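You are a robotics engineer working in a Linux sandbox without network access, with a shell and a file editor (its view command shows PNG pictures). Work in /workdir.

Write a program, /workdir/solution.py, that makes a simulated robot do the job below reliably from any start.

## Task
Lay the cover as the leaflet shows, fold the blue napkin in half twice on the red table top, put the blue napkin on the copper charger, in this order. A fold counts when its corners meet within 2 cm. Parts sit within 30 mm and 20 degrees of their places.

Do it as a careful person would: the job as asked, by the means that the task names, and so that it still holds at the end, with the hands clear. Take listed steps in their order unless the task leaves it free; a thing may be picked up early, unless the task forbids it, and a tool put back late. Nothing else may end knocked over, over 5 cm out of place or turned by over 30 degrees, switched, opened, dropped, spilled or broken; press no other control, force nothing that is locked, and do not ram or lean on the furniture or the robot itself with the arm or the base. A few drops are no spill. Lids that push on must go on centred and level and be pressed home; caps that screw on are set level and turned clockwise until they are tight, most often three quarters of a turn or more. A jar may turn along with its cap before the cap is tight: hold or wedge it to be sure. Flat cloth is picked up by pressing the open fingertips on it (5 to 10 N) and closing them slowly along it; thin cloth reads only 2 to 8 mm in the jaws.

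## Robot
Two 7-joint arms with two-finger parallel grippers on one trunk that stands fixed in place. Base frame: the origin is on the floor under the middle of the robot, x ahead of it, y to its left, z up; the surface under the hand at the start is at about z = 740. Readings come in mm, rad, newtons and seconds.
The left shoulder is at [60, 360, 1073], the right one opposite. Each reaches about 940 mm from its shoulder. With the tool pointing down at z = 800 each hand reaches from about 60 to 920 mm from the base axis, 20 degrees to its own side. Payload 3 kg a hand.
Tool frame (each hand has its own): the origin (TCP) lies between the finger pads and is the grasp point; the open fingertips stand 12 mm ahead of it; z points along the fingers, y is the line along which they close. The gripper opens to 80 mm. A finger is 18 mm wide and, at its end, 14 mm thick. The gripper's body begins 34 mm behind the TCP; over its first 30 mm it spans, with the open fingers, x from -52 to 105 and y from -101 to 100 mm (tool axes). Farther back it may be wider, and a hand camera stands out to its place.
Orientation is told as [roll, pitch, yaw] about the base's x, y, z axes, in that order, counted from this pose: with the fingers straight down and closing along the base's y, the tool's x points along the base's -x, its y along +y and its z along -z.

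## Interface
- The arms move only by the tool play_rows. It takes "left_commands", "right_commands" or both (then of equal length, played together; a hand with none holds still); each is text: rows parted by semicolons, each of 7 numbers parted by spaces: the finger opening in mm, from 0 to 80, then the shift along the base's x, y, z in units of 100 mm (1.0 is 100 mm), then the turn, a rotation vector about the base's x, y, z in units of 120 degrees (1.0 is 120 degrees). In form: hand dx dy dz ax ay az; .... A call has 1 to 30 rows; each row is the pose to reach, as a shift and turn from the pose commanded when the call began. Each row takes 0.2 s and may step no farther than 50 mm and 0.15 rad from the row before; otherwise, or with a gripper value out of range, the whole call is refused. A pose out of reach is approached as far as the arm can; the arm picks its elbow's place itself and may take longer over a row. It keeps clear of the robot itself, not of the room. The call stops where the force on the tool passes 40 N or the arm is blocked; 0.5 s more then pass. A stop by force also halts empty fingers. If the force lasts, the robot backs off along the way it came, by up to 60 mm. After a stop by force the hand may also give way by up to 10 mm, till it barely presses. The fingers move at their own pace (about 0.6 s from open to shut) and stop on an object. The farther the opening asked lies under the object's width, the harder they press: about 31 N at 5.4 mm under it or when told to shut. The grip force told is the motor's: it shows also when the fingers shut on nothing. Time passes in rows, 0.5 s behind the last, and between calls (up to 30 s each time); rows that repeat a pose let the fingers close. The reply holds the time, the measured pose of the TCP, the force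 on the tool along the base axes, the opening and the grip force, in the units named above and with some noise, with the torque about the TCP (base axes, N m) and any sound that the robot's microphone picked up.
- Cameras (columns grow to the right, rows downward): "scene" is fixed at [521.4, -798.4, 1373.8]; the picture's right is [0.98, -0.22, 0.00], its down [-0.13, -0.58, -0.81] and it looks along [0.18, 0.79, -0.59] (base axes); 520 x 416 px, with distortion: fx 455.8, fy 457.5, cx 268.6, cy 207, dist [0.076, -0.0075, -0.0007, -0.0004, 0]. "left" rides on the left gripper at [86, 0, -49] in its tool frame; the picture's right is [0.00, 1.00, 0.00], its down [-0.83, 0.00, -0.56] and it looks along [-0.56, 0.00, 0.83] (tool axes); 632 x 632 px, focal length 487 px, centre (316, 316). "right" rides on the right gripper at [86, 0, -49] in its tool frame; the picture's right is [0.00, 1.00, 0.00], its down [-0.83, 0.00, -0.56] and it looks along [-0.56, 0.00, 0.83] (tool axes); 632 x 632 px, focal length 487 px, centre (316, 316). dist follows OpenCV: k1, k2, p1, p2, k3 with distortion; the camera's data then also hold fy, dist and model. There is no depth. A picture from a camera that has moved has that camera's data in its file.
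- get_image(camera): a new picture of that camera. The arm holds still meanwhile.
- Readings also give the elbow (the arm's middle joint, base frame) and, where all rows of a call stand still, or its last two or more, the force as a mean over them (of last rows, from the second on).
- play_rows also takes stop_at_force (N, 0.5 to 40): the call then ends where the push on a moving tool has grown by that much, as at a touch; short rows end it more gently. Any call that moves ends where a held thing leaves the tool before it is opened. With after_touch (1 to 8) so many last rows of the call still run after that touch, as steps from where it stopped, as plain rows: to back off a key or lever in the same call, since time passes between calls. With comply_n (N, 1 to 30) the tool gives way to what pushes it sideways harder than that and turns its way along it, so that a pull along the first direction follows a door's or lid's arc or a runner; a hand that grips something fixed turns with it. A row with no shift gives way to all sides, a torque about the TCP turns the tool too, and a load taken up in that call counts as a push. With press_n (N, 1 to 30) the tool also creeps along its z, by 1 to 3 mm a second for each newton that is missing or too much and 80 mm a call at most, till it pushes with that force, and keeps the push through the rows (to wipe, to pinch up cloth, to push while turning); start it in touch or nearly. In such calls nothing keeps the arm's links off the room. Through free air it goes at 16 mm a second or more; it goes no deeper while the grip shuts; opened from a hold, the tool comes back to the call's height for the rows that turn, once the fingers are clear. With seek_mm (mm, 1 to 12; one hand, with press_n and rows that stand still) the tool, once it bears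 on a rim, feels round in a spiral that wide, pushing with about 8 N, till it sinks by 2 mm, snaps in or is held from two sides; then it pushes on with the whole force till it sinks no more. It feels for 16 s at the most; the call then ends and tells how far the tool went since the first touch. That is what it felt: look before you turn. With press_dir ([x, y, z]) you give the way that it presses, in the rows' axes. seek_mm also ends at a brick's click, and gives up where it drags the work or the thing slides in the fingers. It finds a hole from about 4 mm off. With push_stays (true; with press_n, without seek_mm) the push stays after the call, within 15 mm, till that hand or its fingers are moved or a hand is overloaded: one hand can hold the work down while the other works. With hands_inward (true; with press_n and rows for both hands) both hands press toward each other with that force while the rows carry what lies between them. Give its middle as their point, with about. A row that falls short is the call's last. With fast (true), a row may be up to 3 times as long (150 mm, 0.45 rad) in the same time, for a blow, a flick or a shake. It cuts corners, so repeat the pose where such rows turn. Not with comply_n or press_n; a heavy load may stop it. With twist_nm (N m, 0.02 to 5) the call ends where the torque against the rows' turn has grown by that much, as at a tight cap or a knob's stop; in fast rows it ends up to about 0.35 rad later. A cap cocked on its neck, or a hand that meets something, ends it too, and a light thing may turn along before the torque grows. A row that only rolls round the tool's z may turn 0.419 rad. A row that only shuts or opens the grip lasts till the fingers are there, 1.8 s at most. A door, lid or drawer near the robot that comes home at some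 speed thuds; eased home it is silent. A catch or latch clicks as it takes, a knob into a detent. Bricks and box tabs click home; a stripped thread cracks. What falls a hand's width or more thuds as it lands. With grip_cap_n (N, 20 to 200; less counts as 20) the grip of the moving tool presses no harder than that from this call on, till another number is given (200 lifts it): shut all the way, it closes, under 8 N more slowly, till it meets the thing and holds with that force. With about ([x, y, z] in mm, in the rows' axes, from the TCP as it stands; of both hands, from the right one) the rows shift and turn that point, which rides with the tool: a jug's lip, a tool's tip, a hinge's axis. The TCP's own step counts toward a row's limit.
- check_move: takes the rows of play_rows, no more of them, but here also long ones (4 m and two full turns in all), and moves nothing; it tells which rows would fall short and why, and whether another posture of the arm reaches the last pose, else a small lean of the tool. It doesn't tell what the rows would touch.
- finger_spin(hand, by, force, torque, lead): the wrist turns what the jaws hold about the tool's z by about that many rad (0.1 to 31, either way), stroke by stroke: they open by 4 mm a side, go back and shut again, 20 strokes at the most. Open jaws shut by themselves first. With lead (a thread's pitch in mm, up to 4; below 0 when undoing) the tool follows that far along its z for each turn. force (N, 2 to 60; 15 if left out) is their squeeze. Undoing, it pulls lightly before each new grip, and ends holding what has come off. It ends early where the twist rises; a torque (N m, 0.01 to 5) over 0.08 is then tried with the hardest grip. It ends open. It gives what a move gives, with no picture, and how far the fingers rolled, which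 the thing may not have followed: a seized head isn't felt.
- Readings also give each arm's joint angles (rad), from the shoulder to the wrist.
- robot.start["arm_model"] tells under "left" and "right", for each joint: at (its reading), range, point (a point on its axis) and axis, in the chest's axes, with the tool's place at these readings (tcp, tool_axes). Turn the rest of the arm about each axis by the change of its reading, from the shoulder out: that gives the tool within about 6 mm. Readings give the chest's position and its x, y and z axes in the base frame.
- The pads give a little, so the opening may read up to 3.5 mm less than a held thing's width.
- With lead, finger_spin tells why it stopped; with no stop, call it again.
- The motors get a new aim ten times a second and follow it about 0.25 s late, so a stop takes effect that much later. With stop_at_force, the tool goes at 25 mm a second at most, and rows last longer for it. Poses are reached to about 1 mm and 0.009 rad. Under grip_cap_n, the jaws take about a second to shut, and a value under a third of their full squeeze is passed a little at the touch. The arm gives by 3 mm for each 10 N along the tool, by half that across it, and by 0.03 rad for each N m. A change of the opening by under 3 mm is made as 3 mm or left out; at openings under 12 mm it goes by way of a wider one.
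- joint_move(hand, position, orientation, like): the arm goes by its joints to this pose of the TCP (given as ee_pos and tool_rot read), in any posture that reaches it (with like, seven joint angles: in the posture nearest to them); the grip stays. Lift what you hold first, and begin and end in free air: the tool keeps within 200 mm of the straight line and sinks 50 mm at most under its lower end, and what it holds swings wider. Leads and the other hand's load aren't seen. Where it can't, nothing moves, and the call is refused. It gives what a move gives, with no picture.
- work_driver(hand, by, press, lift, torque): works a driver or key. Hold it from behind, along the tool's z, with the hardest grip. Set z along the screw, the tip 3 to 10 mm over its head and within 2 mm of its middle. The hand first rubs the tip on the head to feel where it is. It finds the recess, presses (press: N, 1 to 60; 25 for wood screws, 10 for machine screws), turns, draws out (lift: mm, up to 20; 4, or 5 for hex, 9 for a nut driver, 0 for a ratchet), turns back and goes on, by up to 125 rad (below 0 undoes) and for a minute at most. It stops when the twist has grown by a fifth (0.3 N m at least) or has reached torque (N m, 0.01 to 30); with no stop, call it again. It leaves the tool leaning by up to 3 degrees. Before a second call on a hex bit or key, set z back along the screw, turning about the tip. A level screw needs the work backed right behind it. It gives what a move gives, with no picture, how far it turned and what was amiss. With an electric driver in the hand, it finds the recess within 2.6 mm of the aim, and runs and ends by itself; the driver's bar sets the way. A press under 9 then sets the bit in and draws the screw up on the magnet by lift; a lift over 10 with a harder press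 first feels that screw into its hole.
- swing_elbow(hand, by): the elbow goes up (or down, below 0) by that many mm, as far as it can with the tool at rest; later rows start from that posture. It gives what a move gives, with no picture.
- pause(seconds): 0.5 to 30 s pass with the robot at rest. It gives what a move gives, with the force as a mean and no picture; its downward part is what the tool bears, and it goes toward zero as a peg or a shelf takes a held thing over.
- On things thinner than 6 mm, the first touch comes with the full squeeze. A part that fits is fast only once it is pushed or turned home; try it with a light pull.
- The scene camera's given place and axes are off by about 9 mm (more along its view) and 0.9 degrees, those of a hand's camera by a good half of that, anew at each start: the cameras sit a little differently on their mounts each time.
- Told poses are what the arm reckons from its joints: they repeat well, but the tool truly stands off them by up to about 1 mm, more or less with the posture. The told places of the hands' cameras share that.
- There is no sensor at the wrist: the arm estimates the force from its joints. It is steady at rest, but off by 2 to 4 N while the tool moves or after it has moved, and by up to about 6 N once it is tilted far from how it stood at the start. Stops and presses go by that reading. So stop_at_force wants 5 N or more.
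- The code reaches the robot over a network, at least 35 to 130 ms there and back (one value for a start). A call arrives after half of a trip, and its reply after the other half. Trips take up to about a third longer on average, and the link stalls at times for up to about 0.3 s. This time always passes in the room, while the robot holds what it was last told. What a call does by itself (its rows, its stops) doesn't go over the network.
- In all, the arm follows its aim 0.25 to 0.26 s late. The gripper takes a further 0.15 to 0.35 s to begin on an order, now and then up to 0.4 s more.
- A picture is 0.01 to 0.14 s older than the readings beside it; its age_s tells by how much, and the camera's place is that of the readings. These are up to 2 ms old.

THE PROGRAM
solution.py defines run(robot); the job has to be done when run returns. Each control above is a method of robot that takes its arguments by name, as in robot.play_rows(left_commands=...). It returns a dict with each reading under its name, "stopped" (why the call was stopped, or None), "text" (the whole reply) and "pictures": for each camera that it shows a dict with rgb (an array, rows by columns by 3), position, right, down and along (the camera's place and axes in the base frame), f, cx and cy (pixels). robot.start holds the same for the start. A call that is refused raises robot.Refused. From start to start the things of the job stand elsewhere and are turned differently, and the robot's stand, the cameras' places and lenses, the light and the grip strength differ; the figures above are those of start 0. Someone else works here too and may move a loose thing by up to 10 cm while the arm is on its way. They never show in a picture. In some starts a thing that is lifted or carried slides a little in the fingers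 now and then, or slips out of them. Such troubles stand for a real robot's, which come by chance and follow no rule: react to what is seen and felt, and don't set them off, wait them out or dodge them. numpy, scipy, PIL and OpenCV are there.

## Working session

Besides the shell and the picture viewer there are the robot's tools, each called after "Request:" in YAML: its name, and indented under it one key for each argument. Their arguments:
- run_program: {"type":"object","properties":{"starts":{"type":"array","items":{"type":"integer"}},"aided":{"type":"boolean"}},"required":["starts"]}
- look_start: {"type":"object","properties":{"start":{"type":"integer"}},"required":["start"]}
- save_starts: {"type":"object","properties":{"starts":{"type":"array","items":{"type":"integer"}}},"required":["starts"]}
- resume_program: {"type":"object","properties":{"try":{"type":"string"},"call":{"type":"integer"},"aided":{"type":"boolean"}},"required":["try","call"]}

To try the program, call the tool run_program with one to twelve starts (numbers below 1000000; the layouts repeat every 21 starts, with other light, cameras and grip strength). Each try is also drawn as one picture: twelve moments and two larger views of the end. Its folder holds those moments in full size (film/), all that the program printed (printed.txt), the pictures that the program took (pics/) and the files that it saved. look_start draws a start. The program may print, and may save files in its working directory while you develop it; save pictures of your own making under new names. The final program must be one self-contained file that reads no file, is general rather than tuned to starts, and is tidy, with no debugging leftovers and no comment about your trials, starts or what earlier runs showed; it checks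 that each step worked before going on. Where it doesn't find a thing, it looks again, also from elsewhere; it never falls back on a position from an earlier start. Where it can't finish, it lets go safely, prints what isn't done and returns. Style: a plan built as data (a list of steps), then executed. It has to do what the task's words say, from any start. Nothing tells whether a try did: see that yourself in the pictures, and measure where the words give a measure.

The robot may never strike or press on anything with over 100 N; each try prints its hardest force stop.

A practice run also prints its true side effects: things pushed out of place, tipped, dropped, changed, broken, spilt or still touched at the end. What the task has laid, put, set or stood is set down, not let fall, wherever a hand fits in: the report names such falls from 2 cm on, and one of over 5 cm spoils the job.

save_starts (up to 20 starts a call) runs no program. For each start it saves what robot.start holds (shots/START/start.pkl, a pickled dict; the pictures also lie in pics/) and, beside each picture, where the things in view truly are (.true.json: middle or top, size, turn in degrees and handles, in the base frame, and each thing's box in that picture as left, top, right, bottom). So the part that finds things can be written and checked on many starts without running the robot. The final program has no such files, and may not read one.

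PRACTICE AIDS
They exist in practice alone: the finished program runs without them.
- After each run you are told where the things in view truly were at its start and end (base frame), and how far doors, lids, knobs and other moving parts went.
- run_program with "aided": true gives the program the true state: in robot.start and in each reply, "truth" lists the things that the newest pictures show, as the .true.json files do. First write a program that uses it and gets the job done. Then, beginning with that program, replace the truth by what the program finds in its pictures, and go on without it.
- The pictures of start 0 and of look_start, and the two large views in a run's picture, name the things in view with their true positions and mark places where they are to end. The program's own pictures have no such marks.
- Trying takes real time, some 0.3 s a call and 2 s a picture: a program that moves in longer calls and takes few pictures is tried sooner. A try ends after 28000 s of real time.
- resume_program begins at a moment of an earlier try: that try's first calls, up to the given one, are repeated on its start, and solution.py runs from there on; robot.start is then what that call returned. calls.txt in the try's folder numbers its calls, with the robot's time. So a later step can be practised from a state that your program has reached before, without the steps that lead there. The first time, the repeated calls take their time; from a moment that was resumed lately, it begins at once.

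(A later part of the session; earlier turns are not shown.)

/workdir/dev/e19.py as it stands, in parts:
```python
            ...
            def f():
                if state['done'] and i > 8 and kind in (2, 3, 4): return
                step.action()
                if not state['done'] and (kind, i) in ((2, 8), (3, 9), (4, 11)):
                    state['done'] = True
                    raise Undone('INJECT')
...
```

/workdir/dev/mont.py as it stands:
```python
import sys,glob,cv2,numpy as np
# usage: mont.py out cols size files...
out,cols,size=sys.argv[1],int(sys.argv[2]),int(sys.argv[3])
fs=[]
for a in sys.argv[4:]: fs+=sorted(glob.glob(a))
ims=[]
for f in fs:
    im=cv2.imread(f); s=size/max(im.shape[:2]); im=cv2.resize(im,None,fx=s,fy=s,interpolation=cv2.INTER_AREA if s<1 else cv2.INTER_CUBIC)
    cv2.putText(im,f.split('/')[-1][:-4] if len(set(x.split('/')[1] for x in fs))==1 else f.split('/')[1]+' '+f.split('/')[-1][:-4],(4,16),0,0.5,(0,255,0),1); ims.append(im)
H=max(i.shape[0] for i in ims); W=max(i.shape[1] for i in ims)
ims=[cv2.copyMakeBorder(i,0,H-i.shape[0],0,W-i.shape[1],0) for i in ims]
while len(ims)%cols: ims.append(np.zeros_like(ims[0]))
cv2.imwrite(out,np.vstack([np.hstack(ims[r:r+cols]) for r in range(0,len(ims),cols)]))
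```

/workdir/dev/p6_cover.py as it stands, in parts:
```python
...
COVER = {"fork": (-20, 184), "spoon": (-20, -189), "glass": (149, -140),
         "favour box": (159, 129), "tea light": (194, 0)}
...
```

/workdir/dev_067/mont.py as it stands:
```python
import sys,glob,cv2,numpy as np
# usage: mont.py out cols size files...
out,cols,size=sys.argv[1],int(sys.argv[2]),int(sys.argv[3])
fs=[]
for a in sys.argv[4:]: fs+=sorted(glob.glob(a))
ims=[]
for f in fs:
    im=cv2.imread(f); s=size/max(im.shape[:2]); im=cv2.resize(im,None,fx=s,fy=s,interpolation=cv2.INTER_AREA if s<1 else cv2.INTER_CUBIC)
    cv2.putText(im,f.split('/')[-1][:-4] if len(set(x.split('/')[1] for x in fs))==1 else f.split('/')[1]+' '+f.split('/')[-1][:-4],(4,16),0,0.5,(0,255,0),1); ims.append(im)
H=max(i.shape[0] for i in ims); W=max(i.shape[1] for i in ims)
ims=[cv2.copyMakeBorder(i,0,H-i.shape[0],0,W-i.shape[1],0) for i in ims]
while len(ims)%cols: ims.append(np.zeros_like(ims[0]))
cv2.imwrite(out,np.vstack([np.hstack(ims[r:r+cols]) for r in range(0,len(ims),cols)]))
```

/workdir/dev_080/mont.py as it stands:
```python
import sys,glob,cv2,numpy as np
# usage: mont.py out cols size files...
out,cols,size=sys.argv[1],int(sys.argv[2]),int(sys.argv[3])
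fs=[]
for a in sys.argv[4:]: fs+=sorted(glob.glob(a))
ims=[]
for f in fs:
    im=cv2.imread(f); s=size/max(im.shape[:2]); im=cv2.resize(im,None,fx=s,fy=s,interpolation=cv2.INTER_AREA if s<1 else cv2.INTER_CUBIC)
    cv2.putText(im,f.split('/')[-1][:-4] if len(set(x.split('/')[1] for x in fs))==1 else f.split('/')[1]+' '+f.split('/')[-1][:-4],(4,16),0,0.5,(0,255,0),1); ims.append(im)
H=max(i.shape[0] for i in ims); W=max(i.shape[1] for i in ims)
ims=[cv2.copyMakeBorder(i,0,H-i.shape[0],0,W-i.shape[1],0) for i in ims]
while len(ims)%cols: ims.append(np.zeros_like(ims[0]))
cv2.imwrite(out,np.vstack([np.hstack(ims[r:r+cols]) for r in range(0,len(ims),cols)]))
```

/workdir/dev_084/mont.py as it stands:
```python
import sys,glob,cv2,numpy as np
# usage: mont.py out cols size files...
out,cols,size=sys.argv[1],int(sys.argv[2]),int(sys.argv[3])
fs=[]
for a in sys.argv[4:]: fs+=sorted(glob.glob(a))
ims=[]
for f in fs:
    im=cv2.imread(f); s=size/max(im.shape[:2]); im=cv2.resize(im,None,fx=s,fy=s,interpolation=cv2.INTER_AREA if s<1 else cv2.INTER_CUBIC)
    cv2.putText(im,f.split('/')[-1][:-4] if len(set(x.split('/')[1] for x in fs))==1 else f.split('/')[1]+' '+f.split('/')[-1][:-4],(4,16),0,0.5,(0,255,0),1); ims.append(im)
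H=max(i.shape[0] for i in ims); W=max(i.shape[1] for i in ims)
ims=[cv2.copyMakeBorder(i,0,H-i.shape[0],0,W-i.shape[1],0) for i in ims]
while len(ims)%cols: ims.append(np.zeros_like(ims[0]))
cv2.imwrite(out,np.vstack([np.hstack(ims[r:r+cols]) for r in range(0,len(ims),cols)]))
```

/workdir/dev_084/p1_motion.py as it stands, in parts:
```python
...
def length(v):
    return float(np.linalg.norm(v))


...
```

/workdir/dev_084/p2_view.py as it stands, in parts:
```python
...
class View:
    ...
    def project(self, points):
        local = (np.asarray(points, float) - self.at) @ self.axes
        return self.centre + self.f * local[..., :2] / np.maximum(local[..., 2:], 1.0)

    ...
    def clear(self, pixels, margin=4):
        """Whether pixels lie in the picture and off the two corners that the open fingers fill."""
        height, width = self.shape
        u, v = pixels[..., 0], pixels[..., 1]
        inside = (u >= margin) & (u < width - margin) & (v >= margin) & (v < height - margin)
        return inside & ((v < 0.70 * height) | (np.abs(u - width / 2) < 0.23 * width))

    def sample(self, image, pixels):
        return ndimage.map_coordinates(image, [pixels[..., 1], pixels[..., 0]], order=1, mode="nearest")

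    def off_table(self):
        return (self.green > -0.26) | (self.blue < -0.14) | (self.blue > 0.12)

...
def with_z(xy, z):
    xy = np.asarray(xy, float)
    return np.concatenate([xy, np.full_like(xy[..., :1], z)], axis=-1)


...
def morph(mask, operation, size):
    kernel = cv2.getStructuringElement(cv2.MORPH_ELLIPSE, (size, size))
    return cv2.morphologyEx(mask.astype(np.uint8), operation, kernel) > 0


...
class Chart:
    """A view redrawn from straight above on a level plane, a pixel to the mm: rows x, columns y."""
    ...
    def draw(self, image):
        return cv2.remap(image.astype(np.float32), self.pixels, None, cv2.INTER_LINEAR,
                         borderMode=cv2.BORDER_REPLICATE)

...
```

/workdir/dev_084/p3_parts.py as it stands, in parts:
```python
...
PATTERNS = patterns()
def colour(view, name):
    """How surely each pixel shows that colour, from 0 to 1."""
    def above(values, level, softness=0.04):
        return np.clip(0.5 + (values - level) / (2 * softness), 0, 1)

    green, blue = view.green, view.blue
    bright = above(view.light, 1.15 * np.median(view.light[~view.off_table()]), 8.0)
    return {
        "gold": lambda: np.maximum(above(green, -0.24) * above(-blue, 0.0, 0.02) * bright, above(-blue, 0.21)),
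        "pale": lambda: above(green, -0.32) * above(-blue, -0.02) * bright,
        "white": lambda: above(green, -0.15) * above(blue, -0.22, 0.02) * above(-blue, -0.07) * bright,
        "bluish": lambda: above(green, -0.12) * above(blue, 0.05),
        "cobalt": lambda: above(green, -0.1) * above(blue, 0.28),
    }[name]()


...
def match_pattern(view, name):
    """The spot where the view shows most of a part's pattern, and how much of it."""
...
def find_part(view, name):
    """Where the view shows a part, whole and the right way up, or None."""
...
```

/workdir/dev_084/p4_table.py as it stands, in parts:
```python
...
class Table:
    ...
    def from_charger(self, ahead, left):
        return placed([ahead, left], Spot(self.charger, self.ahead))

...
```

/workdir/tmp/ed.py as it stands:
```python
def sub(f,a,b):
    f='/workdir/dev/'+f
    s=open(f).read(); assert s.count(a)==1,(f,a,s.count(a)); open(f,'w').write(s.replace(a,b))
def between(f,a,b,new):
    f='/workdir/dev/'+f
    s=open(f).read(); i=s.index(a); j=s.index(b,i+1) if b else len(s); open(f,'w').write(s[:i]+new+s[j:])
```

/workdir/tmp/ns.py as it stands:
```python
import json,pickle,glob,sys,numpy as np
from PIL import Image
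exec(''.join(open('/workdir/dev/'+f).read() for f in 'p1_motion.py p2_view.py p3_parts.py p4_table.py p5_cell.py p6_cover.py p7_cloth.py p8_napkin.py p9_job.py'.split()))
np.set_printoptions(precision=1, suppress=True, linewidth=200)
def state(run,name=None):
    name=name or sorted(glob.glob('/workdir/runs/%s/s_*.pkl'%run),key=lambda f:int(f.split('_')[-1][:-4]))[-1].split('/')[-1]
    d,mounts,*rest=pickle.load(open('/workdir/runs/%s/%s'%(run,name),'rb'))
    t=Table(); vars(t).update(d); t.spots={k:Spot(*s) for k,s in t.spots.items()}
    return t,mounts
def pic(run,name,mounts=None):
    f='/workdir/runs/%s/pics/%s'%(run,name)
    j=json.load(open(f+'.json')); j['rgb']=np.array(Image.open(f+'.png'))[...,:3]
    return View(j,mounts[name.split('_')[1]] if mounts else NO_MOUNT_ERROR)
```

View /workdir/tmp/a.png

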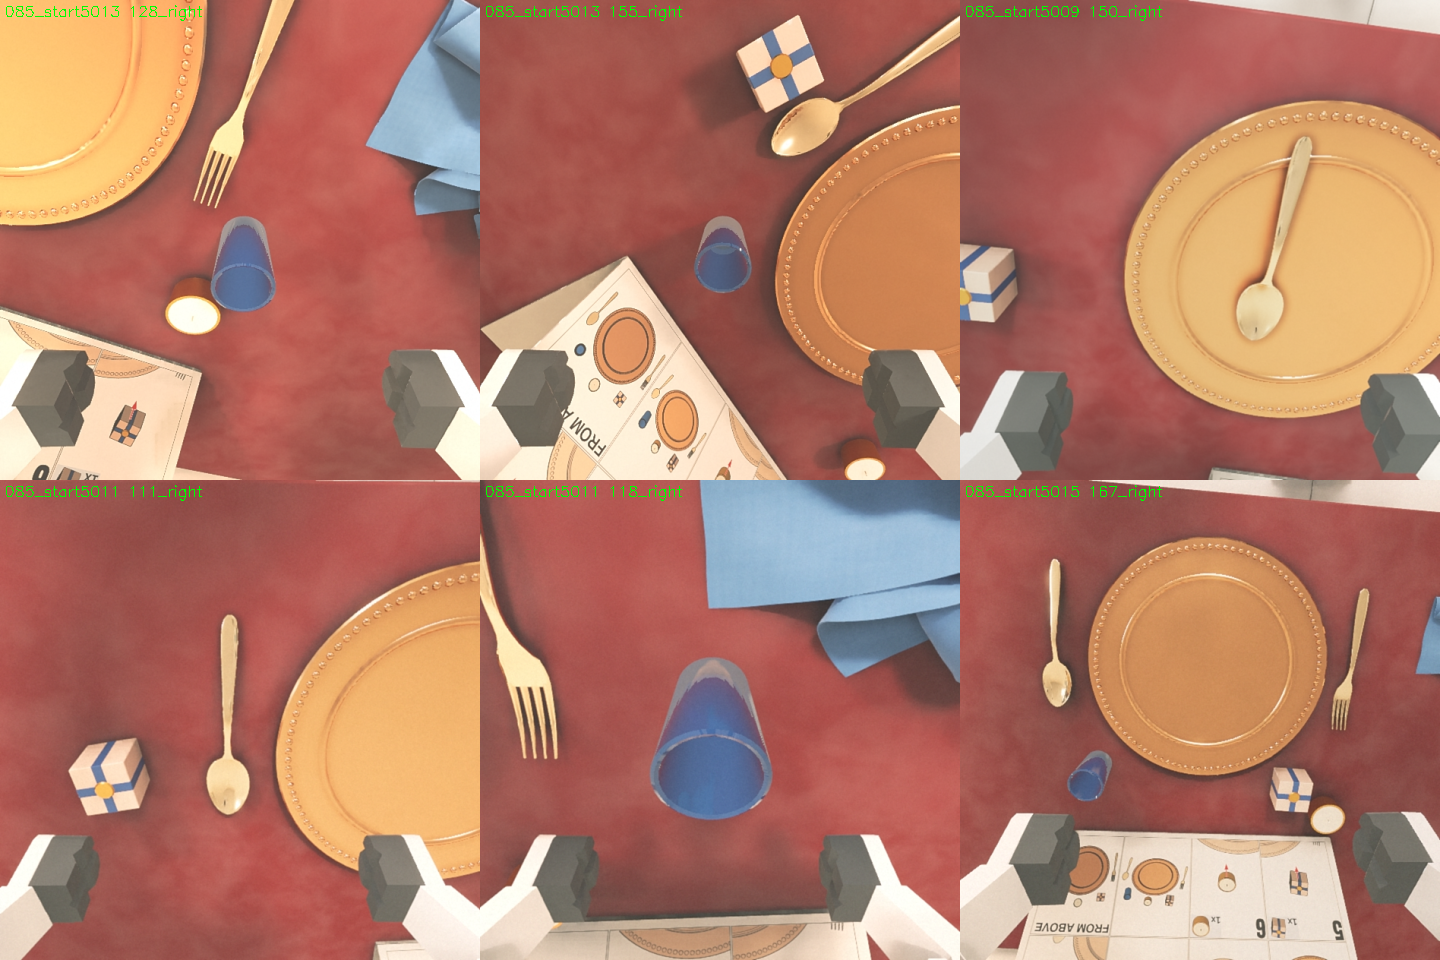

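```bash
cd /workdir && for s in 5004 5010 5007; do echo "## $s"; awk '/INJECT/{f=1} f' runs/085_start$s/log.txt | grep -v "^  look\|forces" | sed 's/sides.*//; s/    T //' | cut -c1-140 | head -48; done
```

```text
## 5004
INJECT left
spread the napkin: the napkin is not in the left hand
  let go [[-18, 601], [230, 356]] [0.0, 1.9]
354 held [[-2, 358, -9], [112, 430, 15], [238, 336, 21], [94, 323, 1]] open 0.22 top 58 
   STOP 356.3 fell short ['right hand out of reach, approached as far as the arm can: row 3 (row 3: the arm is stretched; short by 5.0 mm an
== 6 spread the napkin  call 191 T 364
366  [[-2, 358, -9], [111, 431, 12], [256, 342, 1], [93, 323, 1]] open 0.23 top 54 
  pinch left True [46, 330, 261] 2.7 0.0
  glance right area 0.24 len 163 [173, 472]
391  [[192, 464, 11], [199, 600, 24], [230, 482, 30], [216, 525, 1]] open 0.21 top 69 
  let go [[280, 615], [50, 304]] [2.7, 79.9]
391 held [[192, 464, 11], [199, 600, 24], [230, 482, 30], [216, 525, 1]] open 0.21 top 69 
  pinch left True [223, 503, 54] 3.5 0.0
  glance right area 0.30 len 320 [77, 337]
434  [[301, 656, 74], [201, 406, 1], [120, 332, 5], [198, 466, 0]] open 0.3 top 74 
  let go [[280, 615], [50, 304]] [3.5, 79.9]
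434 held [[301, 656, 74], [201, 406, 1], [120, 332, 5], [198, 466, 0]] open 0.3 top 74 
  pinch left True [112, 379, 34] 2.2 0.0
  glance right area 0.32 len 333 [88, 339]
475  [[83, 339, 9], [232, 565, 15], [189, 624, 5], [181, 543, 1]] open 0.31 top 63 
  let go [[280, 615], [50, 304]] [2.2, 79.9]
475 held [[83, 339, 9], [232, 565, 15], [189, 624, 5], [181, 543, 1]] open 0.31 top 64 
  pinch left True [115, 368, 44] 3.0 0.0
  glance right area 0.33 len 347 [55, 319]
522  [[309, 639, 38], [185, 404, 1], [97, 315, 4], [204, 434, 1]] open 0.32 top 68 
  let go [[280, 615], [50, 304]] [3.0, 79.9]
522 held [[309, 639, 38], [185, 404, 1], [97, 315, 4], [204, 434, 1]] open 0.32 top 68 
spread the napkin: the napkin does not trail by a corner
== 6 spread the napkin  call 260 T 538
540  [[323, 638, 4], [185, 404, 1], [97, 315, 4], [203, 434, 1]] open 0.34 top 30 
  pinch left True [90, 354, 280] 2.4 0.0
  glance right area 0.29 len 300 [89, 382]
565  [[81, 377, 6], [286, 510, 7], [258, 601, 62], [230, 498, 39]] open 0.29 top 67 
  let go [[280, 615], [50, 304]] [2.4, 79.9]
565 held [[81, 377, 5], [286, 510, 7], [258, 601, 62], [230, 498, 39]] open 0.29 top 68 
  pinch left True [117, 409, 45] 2.7 0.0
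  glance right area 0.32 len 388 [69, 288]
607  [[315, 634, 60], [116, 424, 0], [69, 283, 13], [133, 451, 1]] open 0.32 top 66 
  pinch right True [93, 319, 54] 2.7 0.0
  take_diagonal None area 0.31
  taut 403 [[100, 633], [100, 230]]
651  [[122, 666, 338], [80, 419, 174], [85, 195, 349], [94, 429, 152]] open 0.12 top 349 
  let go [[305, 645], [305, 256]] [2.7, 2.7]
659 held [[317, 681, 60], [164, 440, 6], [281, 220, 52], [140, 447, 1]] open 0.33 top 62 
  glance left area 0.31 len 317 [140, 298]
668  [[334, 677, 9], [164, 436, 7], [285, 218, 54], [140, 445, 1]] open 0.37 top 60 
spread the napkin: the napkin does not lie as a triangle
  let go [[-19, 601], [230, 356]] [79.7, 2.7]
## 5010
INJECT left
spread the napkin: the napkin is not in the left hand
  let go [[-19, 600], [230, 355]] [0.0, 2.3]
396 held [[97, 331, 0], [79, 421, 23], [238, 338, 20], [102, 306, 0]] open 0.19 top 59 
   STOP 398.9 fell short ['right hand out of reach, approached as far as the arm can: row 3 (row 3: the arm is stretched; short by 6.0 mm an
== 6 spread the napkin  call 201 T 407
409  [[97, 331, 0], [78, 421, 23], [243, 337, 1], [102, 306, 0]] open 0.2 top 58 
  pinch left True [84, 323, 65] 2.6 0.0
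  glance right area 0.24 len 164 [153, 466]
438  [[159, 491, 4], [242, 510, 12], [206, 561, 1], [270, 646, 1]] open 0.2 top 71 
  let go [[280, 615], [50, 304]] [2.6, 79.9]
438 held [[159, 491, 4], [242, 510, 12], [206, 561, 1], [270, 646, 1]] open 0.2 top 71 
  pinch left True [186, 524, 53] 2.3 0.0
  glance right area 0.34 len 284 [94, 355]
483  [[116, 397, 1], [216, 521, 1], [271, 614, 1], [173, 393, 11]] open 0.32 top 67 
  let go [[280, 615], [50, 304]] [2.3, 79.9]
483 held [[116, 397, 1], [216, 521, 1], [271, 614, 1], [173, 393, 11]] open 0.32 top 67 
  pinch left True [166, 390, 88] 1.7 0.0
  glance right area 0.50 len 365 [57, 295]
524  [[182, 471, 8], [101, 316, 1], [149, 400, 1], [306, 652, 43]] open 0.47 top 62 
  let go [[280, 615], [50, 304]] [1.7, 79.9]
524 held [[182, 471, 8], [101, 316, 1], [149, 400, 1], [306, 653, 43]] open 0.47 top 61 
  pinch left True [118, 328, 65] 1.7 0.0
  glance right area 0.38 len 348 [30, 353]
568  [[164, 452, 11], [298, 629, 8], [160, 395, 7], [65, 377, 10]] open 0.35 top 57 
  let go [[280, 615], [50, 304]] [1.7, 79.9]
568 held [[164, 452, 11], [298, 628, 8], [160, 395, 7], [65, 377, 10]] open 0.35 top 57 
spread the napkin: the napkin does not trail by a corner
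== 6 spread the napkin  call 272 T 587
590  [[164, 451, 10], [292, 628, 1], [159, 395, 6], [65, 377, 10]] open 0.36 top 33 
   STOP 607.5 stopped in row 2 (left hand): the held thing left the tool; the commanded pose is now the measured one [] {'left': ([511, 216,
  pinch left False [63, 385, 28] 49.8 0.0
  pinch left True [70, 388, 28] 3.6 0.0
  glance right area 0.46 len 341 [86, 315]
643  [[102, 453, 11], [109, 324, 11], [192, 494, 1], [287, 626, 57]] open 0.44 top 75 
  let go [[280, 615], [50, 304]] [3.3, 79.9]
643 held [[102, 453, 11], [109, 324, 11], [192, 494, 1], [287, 626, 58]] open 0.44 top 76 
  pinch left False [132, 346, 65] 49.8 0.0
  pinch left True [135, 353, 64] 1.3 0.0
  glance right area 0.42 len 360 [31, 350]
696  [[248, 476, 5], [305, 636, 49], [229, 473, 2], [54, 364, 5]] open 0.41 top 58 
  let go [[280, 615], [50, 304]] [1.3, 79.9]
696 held [[248, 476, 5], [305, 636, 49], [229, 473, 2], [54, 364, 5]] open 0.41 top 58 
  pinch left True [59, 377, 41] 2.0 0.0
  glance right area 0.49 len 360 [55, 313]
735  [[138, 450, 4], [75, 317, 11], [188, 464, 1], [288, 629, 46]] open 0.45 top 61 
  let go [[280, 615], [50, 304]] [1.7, 79.9]
735 held [[138, 450, 4], [75, 317, 11], [188, 464, 1], [288, 629, 46]] open 0.45 top 61 
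## 5007
fold it in half again: INJECT
== 6 spread the napkin  call 301 T 554
556  [[176, 274, 1], [170, 272, 1], [172, 275, 6], [170, 275, 5]] open 0.26 top 18 
  pinch left False [34, 305, 42] 49.9 0.0
  pinch left True [39, 310, 42] 3.1 0.0
  glance right area 0.22 len 163 [156, 476]
606  [[289, 584, 1], [288, 574, 1], [249, 585, 0], [226, 551, 3]] open 0.19 top 71 
  let go [[280, 615], [50, 304]] [3.1, 79.9]
606 held [[289, 584, 1], [288, 574, 1], [249, 585, 0], [226, 551, 3]] open 0.19 top 71 
  pinch left True [214, 505, 34] 3.2 0.0
  glance right area 0.34 len 277 [168, 349]
649  [[239, 568, 1], [229, 589, 1], [170, 354, 11], [206, 400, 1]] open 0.28 top 69 
  let go [[280, 615], [50, 304]] [3.1, 79.9]
649 held [[239, 568, 1], [229, 589, 1], [170, 354, 11], [206, 400, 1]] open 0.28 top 69 
  pinch left True [199, 383, 47] 2.5 0.0
  glance right area 0.32 len 283 [132, 370]
692  [[161, 443, 1], [204, 448, 1], [277, 645, 73], [276, 610, 15]] open 0.3 top 73 
  let go [[280, 615], [50, 304]] [2.5, 79.9]
692 held [[161, 443, 1], [204, 448, 1], [277, 645, 73], [276, 610, 15]] open 0.3 top 73 
  pinch left True [160, 396, 41] 2.2 0.0
  glance right area 0.33 len 284 [117, 339]
730  [[261, 560, 1], [213, 564, 18], [146, 367, 4], [207, 372, 1]] open 0.29 top 63 
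  let go [[280, 615], [50, 304]] [2.0, 79.9]
730 held [[261, 560, 1], [213, 564, 18], [146, 367, 4], [207, 372, 1]] open 0.29 top 63 
spread the napkin: the napkin does not trail by a corner
== 6 spread the napkin  call 379 T 746
748  [[261, 560, 1], [213, 564, 19], [146, 367, 4], [207, 372, 1]] open 0.31 top 37 
  pinch left True [212, 363, 286] 2.5 0.0
  glance right area 0.34 len 226 [140, 403]
774  [[160, 467, 3], [135, 435, 6], [257, 598, 28], [271, 589, 20]] open 0.3 top 63 
  let go [[280, 615], [50, 304]] [2.5, 79.9]
774 held [[160, 467, 3], [135, 435, 6], [257, 598, 28], [271, 589, 20]] open 0.3 top 63 
  pinch left True [170, 457, 35] 1.4 0.0
  glance right area 0.39 len 419 [11, 262]
811  [[281, 618, 48], [51, 439, 1], [54, 258, 1], [179, 341, 1]] open 0.39 top 56 
  pinch right True [56, 299, 86] 2.3 0.0
  take_diagonal None area 0.30
  taut 469 [[100, 685], [100, 216]]
864  [[100, 687, 324], [115, 437, 144], [104, 178, 341], [107, 407, 176]] open 0.13 top 343 
  let go [[305, 711], [305, 256]] [1.4, 2.3]
872 held [[305, 714, 39], [132, 465, 1], [302, 218, 56], [178, 434, 5]] open 0.36 top 56 
  glance left area 0.35 len 340 [134, 275]
880  [[349, 689, 9], [132, 465, 1], [302, 218, 55], [177, 431, 5]] open 0.4 top 55 
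spread the napkin: the napkin does not lie as a triangle
  let go [[-20, 600], [230, 356]] [79.6, 2.3]
902 held [[-6, 413, 9], [89, 344, 10], [234, 315, 46], [138, 354, 4]] open 0.21 top 68 
   STOP 904.3 fell short ['right hand out of reach, approached as far as the arm can: row 3 (row 3: the arm is stretched; short by 7.0 mm an
== 6 spread the napkin  call 463 T 911
```

```bash
cd /workdir && cat > tmp/at.py <<'EOF'
import sys,re,glob
def pics_at(run,T,cam=None,n=1):
    "pictures whose call time is nearest T"
    rows=[]
    for l in open('/workdir/runs/%s/calls.txt'%run):
        m=re.match(r'\s*(\d+)\D+?([\d.]+) ?s',l)
        if m: rows.append((int(m.group(1)),float(m.group(2))))
    t=dict(rows); fs=[f for f in glob.glob('/workdir/runs/%s/pics/*.png'%run) if cam is None or cam in f]
    fs=sorted(fs,key=lambda f:abs(t.get(int(f.split('/')[-1].split('_')[0]),-1e9)-T))
    return fs[:n]
if __name__=='__main__':
    for a in sys.argv[1:]:
        run,T,cam=a.split(':'); print(*pics_at(run,float(T),cam))
EOF
sed -n 3,6p runs/085_start5004/calls.txt | cut -c1-120; awk '/^== 11/{f=1} f' runs/085_start5008/log.txt | cut -c1-220; python3 tmp/at.py 085_start5004:668:left 085_start5007:880:left
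```

```text
3 2.7 s play_rows
4 2.7 s get_image
5 4.7 s play_rows
6 4.8 s get_image
== 11 put the napkin on the charger  call 306 T 586
  look 599 [[29, 423], [38, 256], [204, 264], [197, 430]] size 168 167 turn 3 miss [3, 3, 8, 4] fill 0.98
    T 599  [[42, 257, 1], [40, 259, 1], [39, 258, 5], [43, 258, 4]] open 0.26 top 23 sides [3, 2, 4, 4] max 5
    end [-12, 438] expected [-18, 423]
put the napkin on the charger: the napkin's corner is not where it should be
== 11 put the napkin on the charger  call 326 T 625
  look 633 [[-7, 442], [-19, 273], [146, 261], [160, 428]] size 166 168 turn -5 miss [3, 4, 9, 4] fill 0.98
    T 633  [[-15, 274, -3], [-17, 277, -4], [-19, 276, 2], [-14, 276, 2]] open 0.26 top 26 sides [5, 3, 6, 5] max 6
    end [-13, 438] expected [-18, 442]
    end [-19, 277] expected [-18, 273]
    end [-17, 439] expected [-18, 438]
    end [-23, 278] expected [-18, 277]
  scoop [[-17, 415], [-23, 295]]
    T 663 before [[-19, 277, -11], [-21, 279, -12], [-25, 278, -5], [-21, 278, -3]] open 0.26 top 23 sides [8, 3, 8, 4] max 9
   widths [3.5, 3.5]
   can True [[140, 366, 1390], [233, -244, 1325]]
   STOP 689.3 stopped in row 15 (left hand): the arm was blocked (arm near the other arm); the commanded pose is now the measured one [] {'left': ([655, -103, 846, 31, -17, -95], [596, -99, 775, 24, -17, -95], [257, 156,
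put the napkin on the charger: the hands did not get there (stopped in row 15 (left hand): the arm was blocked (arm near the other arm); the commanded pose is now the measured one)
  let go [[230, 417], [230, 295]] [3.5, 3.2]
    T 700 held [[230, 278, 60], [229, 281, 57], [231, 281, 67], [230, 280, 61]] open 0.19 top 67 sides [2, 4, 10, 6] max 10
/workdir/runs/085_start5004/pics/300_left.png
/workdir/runs/085_start5007/pics/422_left.png
```

```bash
cd /workdir && python3 dev/mont.py tmp/a.png 3 480 $(python3 tmp/at.py 085_start5004:668:left 085_start5007:880:left 085_start5010:524:right 085_start5006:1200:left 085_start5008:625:right 085_start5008:599:left); for s in 5006 5012; do echo "## $s"; awk '/INJECT/{f=1} f' runs/085_start$s/log.txt | grep -v "^  look\|forces\|held\|let go" | sed 's/sides.*//; s/    T //' | cut -c1-150 | head -24; done; grep -h "STOP" runs/085_start50{05,06,12,14}/log.txt | grep -v "row 3: the arm is stretched" | cut -c1-330
```

```text
## 5006
fold the napkin in half: INJECT
== 6 spread the napkin  call 268 T 508
511  [[319, 272, 1], [312, 269, 1], [-18, 270, -3], [-14, 270, -1]] open 0.5 top 9 
  pinch left True [32, 319, 45] 2.2 0.0
  glance right area 0.31 len 266 [92, 397]
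544  [[187, 422, 1], [215, 436, 1], [336, 645, 51], [311, 656, 46]] open 0.31 top 67 
  pinch left True [126, 440, 25] 2.1 0.0
  glance right area 0.30 len 303 [103, 329]
585  [[222, 580, 1], [205, 543, 24], [169, 330, 1], [211, 368, 0]] open 0.28 top 57 
  pinch left True [181, 362, 62] 2.1 0.0
  glance right area 0.44 len 412 [72, 240]
628  [[106, 237, 10], [163, 380, 13], [283, 639, 64], [131, 399, 1]] open 0.42 top 64 
  pinch right True [126, 271, 60] 2.0 0.0
  take_diagonal None area 0.49
  taut 406 [[100, 648], [100, 242]]
659  [[100, 201, 326], [83, 448, 122], [96, 661, 338], [95, 442, 111]] open 0.09 top 341 
  glance left area 0.42 len 345 [111, 270]
676  [[303, 215, 41], [118, 452, 12], [345, 666, 5], [107, 451, 13]] open 0.48 top 47 
  pinch left True [202, 451, -45] 2.5 0.0
  taut 230 [[100, 507], [100, 278]]
703  [[95, 239, 322], [81, 556, 284], [122, 574, 85], [82, 554, 259]] open 0.15 top 340 
724  [[295, 243, 6], [269, 555, 4], [90, 570, 19], [252, 553, 2]] open 0.34 top 37 
spread the napkin: the napkin does not lie open
== 6 spread the napkin  call 371 T 732
## 5012
fold the napkin in half: INJECT
== 6 spread the napkin  call 253 T 510
513  [[317, 376, 1], [307, 372, 1], [-22, 378, -10], [-13, 375, -4]] open 0.51 top 11 
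  pinch left True [30, 425, 43] 2.4 0.0
  glance right area 0.27 len 258 [119, 404]
546  [[178, 476, 1], [196, 479, 0], [337, 648, 59], [329, 627, 54]] open 0.3 top 66 
  pinch left True [148, 434, 38] 2.4 0.0
  glance right area 0.28 len 293 [87, 355]
589  [[323, 586, 1], [195, 568, 22], [83, 390, 18], [103, 428, 3]] open 0.32 top 61 
  pinch left True [122, 405, 19] 2.4 0.0
  glance right area 0.33 len 396 [60, 280]
632  [[74, 277, 1], [159, 460, 1], [304, 646, 62], [108, 414, 8]] open 0.35 top 66 
  pinch right True [81, 317, 58] 2.4 0.0
  take_diagonal None area 0.49
  taut 376 [[100, 624], [100, 248]]
662  [[102, 198, 319], [100, 406, 130], [102, 665, 340], [111, 445, 103]] open 0.11 top 346 
  glance left area 0.45 len 365 [96, 250]
679  [[289, 199, 35], [124, 410, 1], [345, 660, 9], [92, 447, 1]] open 0.5 top 58 
  pinch left True [188, 447, -45] 3.4 0.0
  taut 237 [[100, 511], [100, 274]]
708  [[61, 246, 317], [105, 521, 268], [77, 572, 84], [89, 564, 271]] open 0.14 top 339 
728  [[284, 243, 1], [269, 521, 2], [87, 572, 8], [259, 562, 2]] open 0.37 top 18 
spread the napkin: the napkin does not lie open
== 6 spread the napkin  call 354 T 738
   STOP 488.1 fell short ['right hand out of reach, approached as far as the arm can: row 15 (row 15: the arm would meet the other arm; short by 21.0 mm and 0.017 rad)'] {'right': ([454, 135, 1027, 0, 0, 36], [457, 195, 1025, 0, 0, 40], [191, -246, 1350])}
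   STOP 993.4 fell short ['right hand out of reach, approached as far as the arm can: row 15 (row 15: the arm would meet the other arm; short by 6.0 mm and 0.0 rad)'] {'right': ([501, 130, 1048, 0, 12, 39], [501, 136, 1048, 0, 12, 40], [234, -214, 1308])}
   STOP 1184.0 stopped in row 2 (right hand): the force on the tool passed its limit at 40 N (the readings are from after the stop); the commanded pose is now the measured one [] {'right': ([606, 110, 752, 0, 0, 87], [605, 109, 752, 0, 0, 87], [328, -202, 1172])}
   STOP 962.0 fell short ['right hand out of reach, approached as far as the arm can: row 13 (row 13: the arm would meet the other arm; short by 4.0 mm and 0.0 rad)'] {'right': ([544, 66, 1057, 0, 22, 39], [543, 70, 1056, 0, 22, 40], [260, -212, 1284])}
   STOP 1170.3 fell short ['right hand out of reach, approached as far as the arm can: row 13 (row 13: the arm would meet the other arm; short by 7.0 mm and 0.017 rad)'] {'right': ([542, 65, 1055, 0, 22, 40], [543, 70, 1056, 0, 22, 40], [258, -215, 1288])}
   STOP 818.9 stopped in row 19 (left hand): the held thing left the tool; the commanded pose is now the measured one [] {'left': ([526, 112, 1232, 0, 0, -82], [729, 444, 800, 0, 0, -123], [75, 272, 1387])}
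   STOP 1225.7 fell short ['left hand out of reach, approached as far as the arm can: row 28 (row 28: joint 1, 7 at its end (1 is at the shoulder); short by 9.0 mm and 0.0 rad)'] {'left': ([557, 142, 812, 0, 0, 70], [556, 141, 802, 0, 0, 70], [289, 375, 1306])}
```

View /workdir/tmp/a.png

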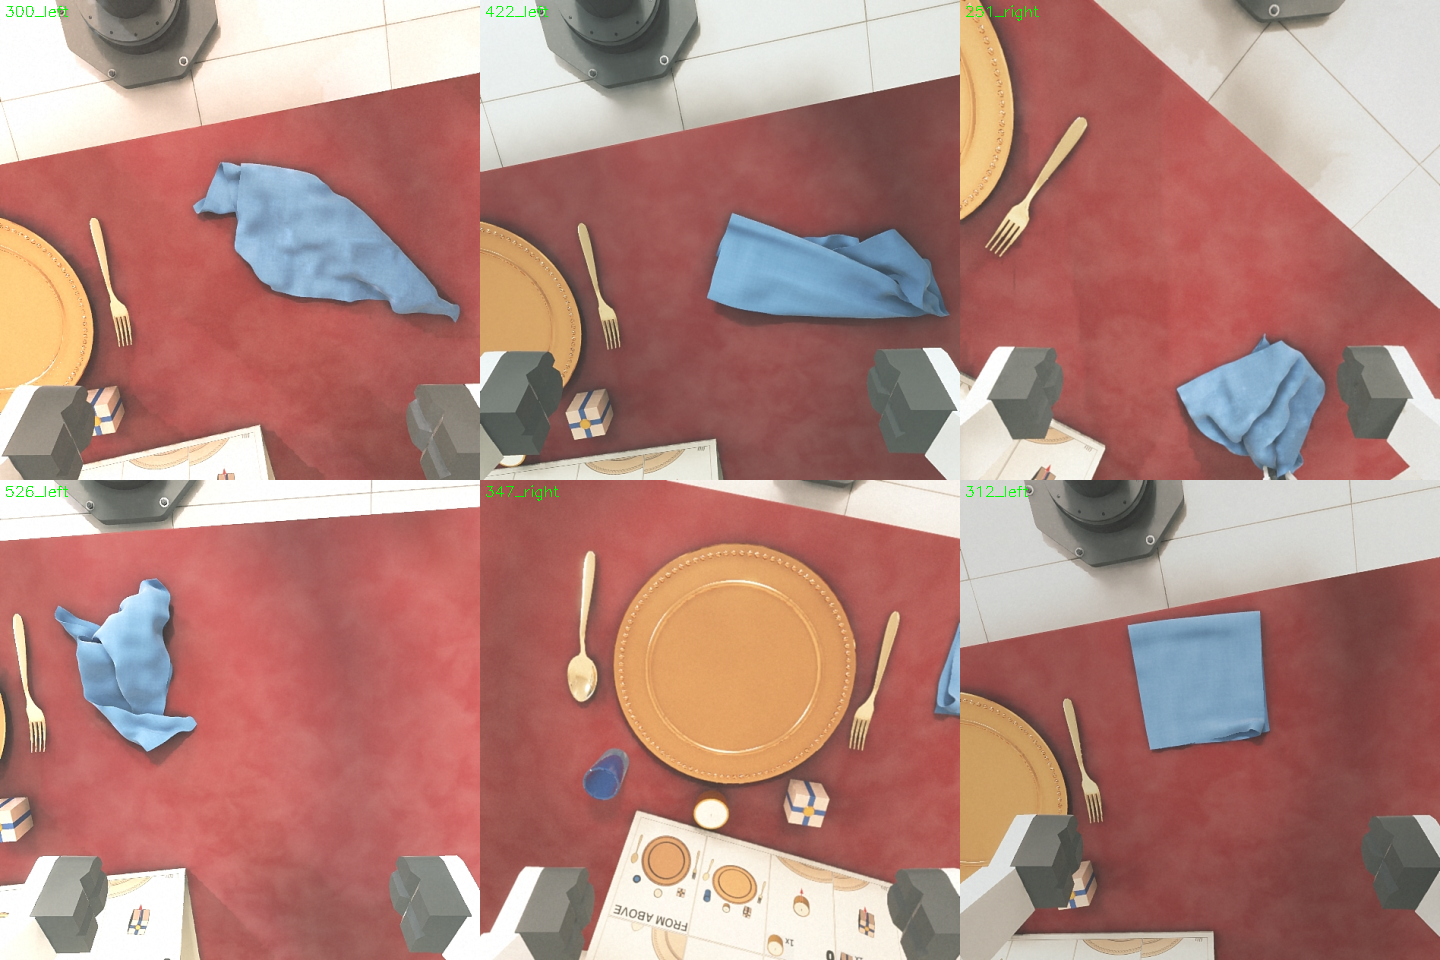

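```bash
cd /workdir && cat > tmp/gl.py <<'EOF'
exec(open('/workdir/tmp/ns.py').read())
rows=[]
for run in sorted(glob.glob('runs/08[345]_start*')+glob.glob('runs/078_*')):
    run=run.split('/')[1]
    try: t,m=state(run)
    except Exception as e: continue
    try: t0,_=state(run,sorted(glob.glob('runs/%s/s_*.pkl'%run),key=lambda f:int(f.split('_')[-1][:-4]))[1].split('/')[-1])
    except Exception: continue
    if 'glass' not in t0.spots: continue
    out=[]
    for f in sorted(glob.glob('runs/%s/pics/0[0-6]*_*t.png'%run))[8:20]:
        v=pic(run,f.split('/')[-1][:-4],m); P=PATTERNS['glass']
        px=v.project(with_z(t0.spots['glass'].xy+P.marks[0].points,P.z))
        if not v.clear(px).all(): continue
        b,g=v.sample(v.blue,px),v.sample(v.green,px)
        c=morph(v.green>-0.06,cv2.MORPH_OPEN,41)&(v.blue>0)
        out.append((np.percentile(b,25),np.percentile(g,25),np.percentile(g,75),np.median(v.sample(v.light,px))/np.median(v.light[~v.off_table()]),*( (np.percentile(v.blue[c],97),np.median(v.blue[c]),np.median(v.green[c])) if c.sum()>2000 else (np.nan,)*3)))
    if out: o=np.array(out); print(run,len(o),'glass b25 %.2f..%.2f g %.2f..%.2f light %.2f | nap b97 %.2f b50 %.2f g %.2f'%(o[:,0].min(),o[:,0].max(),o[:,1].min(),o[:,2].max(),o[:,3].max(),np.nanmax(o[:,4]),np.nanmax(o[:,5]),np.nanmin(o[:,6])))
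EOF
python3 tmp/gl.py 2>&1 | grep -v Warn | tail -36
```

```text
078_start3001 2 glass b25 0.32..0.32 g 0.17..0.27 light 1.01 | nap b97 0.21 b50 0.15 g 0.17
078_start3002 2 glass b25 0.19..0.30 g 0.02..0.24 light 1.00 | nap b97 0.30 b50 0.13 g 0.17
078_start3003 2 glass b25 0.19..0.27 g 0.06..0.22 light 1.03 | nap b97 0.25 b50 0.14 g 0.23
078_start3004 2 glass b25 0.16..0.28 g -0.01..0.21 light 0.97 | nap b97 0.23 b50 0.12 g 0.18
078_start3005 4 glass b25 0.28..0.37 g 0.04..0.29 light 1.02 | nap b97 0.41 b50 0.35 g -0.00
078_start3006 5 glass b25 0.30..0.39 g 0.11..0.35 light 1.07 | nap b97 0.46 b50 0.40 g 0.20
078_start3008 5 glass b25 0.20..0.32 g 0.11..0.35 light 1.02 | nap b97 0.38 b50 0.33 g 0.11
078_start3009 2 glass b25 0.22..0.32 g 0.04..0.23 light 1.05 | nap b97 0.26 b50 0.16 g 0.24
083_start3001 2 glass b25 0.31..0.33 g 0.16..0.27 light 1.02 | nap b97 0.24 b50 0.14 g 0.18
083_start3002 2 glass b25 0.21..0.31 g 0.02..0.24 light 1.01 | nap b97 0.30 b50 0.12 g 0.17
083_start3003 2 glass b25 0.19..0.27 g 0.06..0.22 light 1.04 | nap b97 0.22 b50 0.14 g 0.23
083_start3010 2 glass b25 0.32..0.32 g 0.14..0.22 light 1.01 | nap b97 0.20 b50 0.14 g 0.15
083_start3017 3 glass b25 0.29..0.34 g 0.13..0.32 light 1.05 | nap b97 0.37 b50 0.15 g 0.14
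083_start3020 2 glass b25 0.33..0.36 g 0.14..0.31 light 1.04 | nap b97 0.33 b50 0.17 g 0.20
084_start3010 2 glass b25 0.31..0.32 g 0.13..0.22 light 1.01 | nap b97 0.19 b50 0.14 g 0.15
084_start4001 2 glass b25 0.22..0.28 g 0.09..0.22 light 1.00 | nap b97 0.19 b50 0.12 g 0.18
084_start4002 5 glass b25 0.19..0.34 g -0.15..0.32 light 1.00 | nap b97 0.41 b50 0.34 g 0.00
084_start4003 1 glass b25 0.29..0.29 g -0.05..0.28 light 1.07 | nap b97 0.27 b50 0.19 g 0.26
084_start4004 3 glass b25 0.25..0.33 g 0.16..0.32 light 1.03 | nap b97 0.35 b50 0.17 g 0.19
084_start4005 3 glass b25 0.25..0.39 g 0.09..0.37 light 1.05 | nap b97 0.44 b50 0.18 g 0.00
084_start4006 2 glass b25 0.24..0.34 g 0.03..0.22 light 1.03 | nap b97 0.23 b50 0.17 g 0.18
084_start4007 2 glass b25 0.36..0.40 g 0.23..0.32 light 1.04 | nap b97 0.34 b50 0.19 g 0.23
084_start4008 2 glass b25 0.25..0.37 g 0.06..0.32 light 1.02 | nap b97 0.34 b50 0.19 g 0.06
084_start4009 3 glass b25 0.35..0.38 g 0.17..0.33 light 1.12 | nap b97 0.43 b50 0.32 g 0.18
085_start5004 2 glass b25 0.22..0.33 g -0.02..0.19 light 1.00 | nap b97 0.28 b50 0.14 g 0.14
085_start5005 2 glass b25 0.35..0.37 g 0.25..0.34 light 1.03 | nap b97 0.28 b50 0.20 g 0.25
085_start5006 5 glass b25 0.27..0.38 g 0.06..0.32 light 1.03 | nap b97 0.40 b50 0.12 g -0.00
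085_start5007 2 glass b25 0.27..0.34 g 0.12..0.28 light 1.02 | nap b97 0.37 b50 0.17 g 0.01
085_start5008 4 glass b25 0.20..0.36 g -0.07..0.31 light 0.98 | nap b97 0.39 b50 0.21 g -0.00
085_start5009 2 glass b25 0.30..0.34 g 0.12..0.27 light 0.99 | nap b97 0.26 b50 0.16 g 0.22
085_start5010 2 glass b25 0.21..0.35 g -0.04..0.31 light 1.00 | nap b97 0.38 b50 0.35 g 0.18
085_start5011 2 glass b25 0.21..0.30 g -0.10..0.21 light 0.97 | nap b97 0.30 b50 0.15 g 0.18
085_start5012 2 glass b25 0.31..0.34 g 0.15..0.29 light 0.99 | nap b97 0.26 b50 0.16 g 0.23
085_start5013 3 glass b25 0.21..0.30 g 0.07..0.28 light 1.00 | nap b97 0.32 b50 0.15 g 0.23
085_start5014 2 glass b25 0.26..0.29 g 0.04..0.22 light 1.00 | nap b97 0.20 b50 0.12 g 0.18
085_start5015 2 glass b25 0.32..0.33 g 0.15..0.26 light 0.99 | nap b97 0.26 b50 0.15 g 0.21
```

```bash
cd /workdir && cat > tmp/e.py <<'EOF'
exec(open('tmp/ed.py').read())
sub('p3_parts.py','''        "cobalt": lambda: above(green, -0.1) * above(blue, 0.28),''','''        "cobalt": lambda: above(green, -0.12) * np.maximum(above(blue, 0.28), above(blue, 0.15) * (1 - bright)),''')
EOF
python3 tmp/e.py; cat > tmp/gl.py <<'EOF'
exec(open('/workdir/tmp/ns.py').read())
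import re
tot=Counter()
for run in ['085_start5013','085_start5004','085_start5008','084_start4002','083_start3003','085_start5010','084_start4009']:
    t,m=state(run); t0,_=state(run,sorted(glob.glob('runs/%s/s_*.pkl'%run),key=lambda f:int(f.split('_')[-1][:-4]))[1].split('/')[-1])
    places=[t0.spots['glass'].xy,t.from_charger(*COVER['glass'])]; out=[]
    for f in sorted(glob.glob('runs/%s/pics/*_*t.png'%run))[10:130:2]:
        v=pic(run,f.split('/')[-1][:-4],m); s,sh=match_pattern(v,'glass'); r=find_part(v,'glass') if sh>0.7 else None
        near=min(length(s.xy-p) for p in places)<30
        if near and sh>0.2: out.append('%.2f%s'%(sh,'' if r else '-'))
        elif sh>0.5: out.append('[%s %.2f %s]'%(f[-13:-4],sh,r and r.xy))
    print(run,' '.join(out))
EOF
python3 tmp/gl.py
python3 - <<'EOF'
exec(open('/workdir/tmp/ns.py').read())
t,m=state('085_start5009'); ims=[]
for f in sorted(glob.glob('runs/085_start5009/pics/*_*t.png'))[34:]:
    v=pic('085_start5009',f.split('/')[-1][:-4],m)
    px=v.project(with_z(np.array([[615-80,-200],[615+80,-200]]),750))
    if v.clear(px).all() and len(ims)<6:
        c=Chart(v,750,np.array([490,-330]),np.array([810,-10]))
        g=c.draw(v.green); b=c.draw(v.blue)
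        row=[np.dstack([c.draw(v.rgb[...,k]) for k in range(3)])]+[np.dstack([np.clip(128+600*(x-cv2.medianBlur(np.clip(128+200*x,0,255).astype(np.uint8),71)/200+0.64),0,255)]*3) for x in (g,b)]
        ims.append(np.vstack(row)); print(f[-13:],end=' ')
Image.fromarray(np.hstack(ims).astype(np.uint8)).resize((1440,720)).save('tmp/a.png')
EOF
```

```text
085_start5013 1.00 0.89- 0.91 0.99- 1.00- 1.00 1.00 1.00 0.92 0.98 0.99 0.89 1.00 0.99 [172_right 0.84 None] 0.99 0.99 0.97 0.99 0.99 [349_right 0.95 None] 0.99 0.97 0.99 0.98 [407_right 0.95 None]
085_start5004 0.99 1.00 1.00 1.00 1.00 [311_right 0.69 None] [/364_left 0.55 None]
085_start5008 0.79- 1.00 1.00 0.99- [/082_left 0.58 None] 1.00 1.00 1.00 0.99 0.99 [/177_left 0.60 None] [/188_left 0.56 None] [302_right 0.53 None]
084_start4002 [/035_left 0.54 None] 1.00 1.00 [/075_left 0.71 None] 1.00 0.99 1.00 1.00 1.00 1.00 0.94- [/203_left 0.75 None] [219_right 0.84 None] [341_right 0.59 None]
083_start3003 1.00 0.86 0.99- 0.99- 1.00 1.00 1.00 0.98- [239_right 0.72 [649.3 158.7]] 1.00 1.00 0.99
085_start5010 1.00 1.00 0.96- 0.98 [112_right 0.60 None] 1.00 1.00 1.00 1.00 [179_right 0.64 None] 0.95- [/199_left 0.66 None] [215_right 0.67 None]
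084_start4009 1.00 1.00- [/105_left 0.53 None] [120_right 0.99 None] 1.00 [/152_left 1.00 [551.   61.3]] [157_right 1.00 None] 1.00 [216_right 0.92 None] [/222_left 0.64 None] [/226_left 0.61 None] [/248_left 0.63 None] [258_right 0.91 None] [263_right 0.88 None] [267_right 0.94 None] [275_right 0.92 None] [280_right 0.86 [ 807.9 -239.2]] [284_right 0.88 None] [288_right 0.93 None] [292_right 0.89 None] [299_right 0.95 None] [305_right 0.94 None] [/321_left 0.64 None] [339_right 0.92 None] [343_right 0.96 None] [348_right 0.94 None] [352_right 0.96 None] [/357_left 0.66 None] [369_right 0.86 None] [/393_left 0.64 None]
150_right.png 152_right.png 154_right.png 157_right.png 159_right.png 163_right.png 
```

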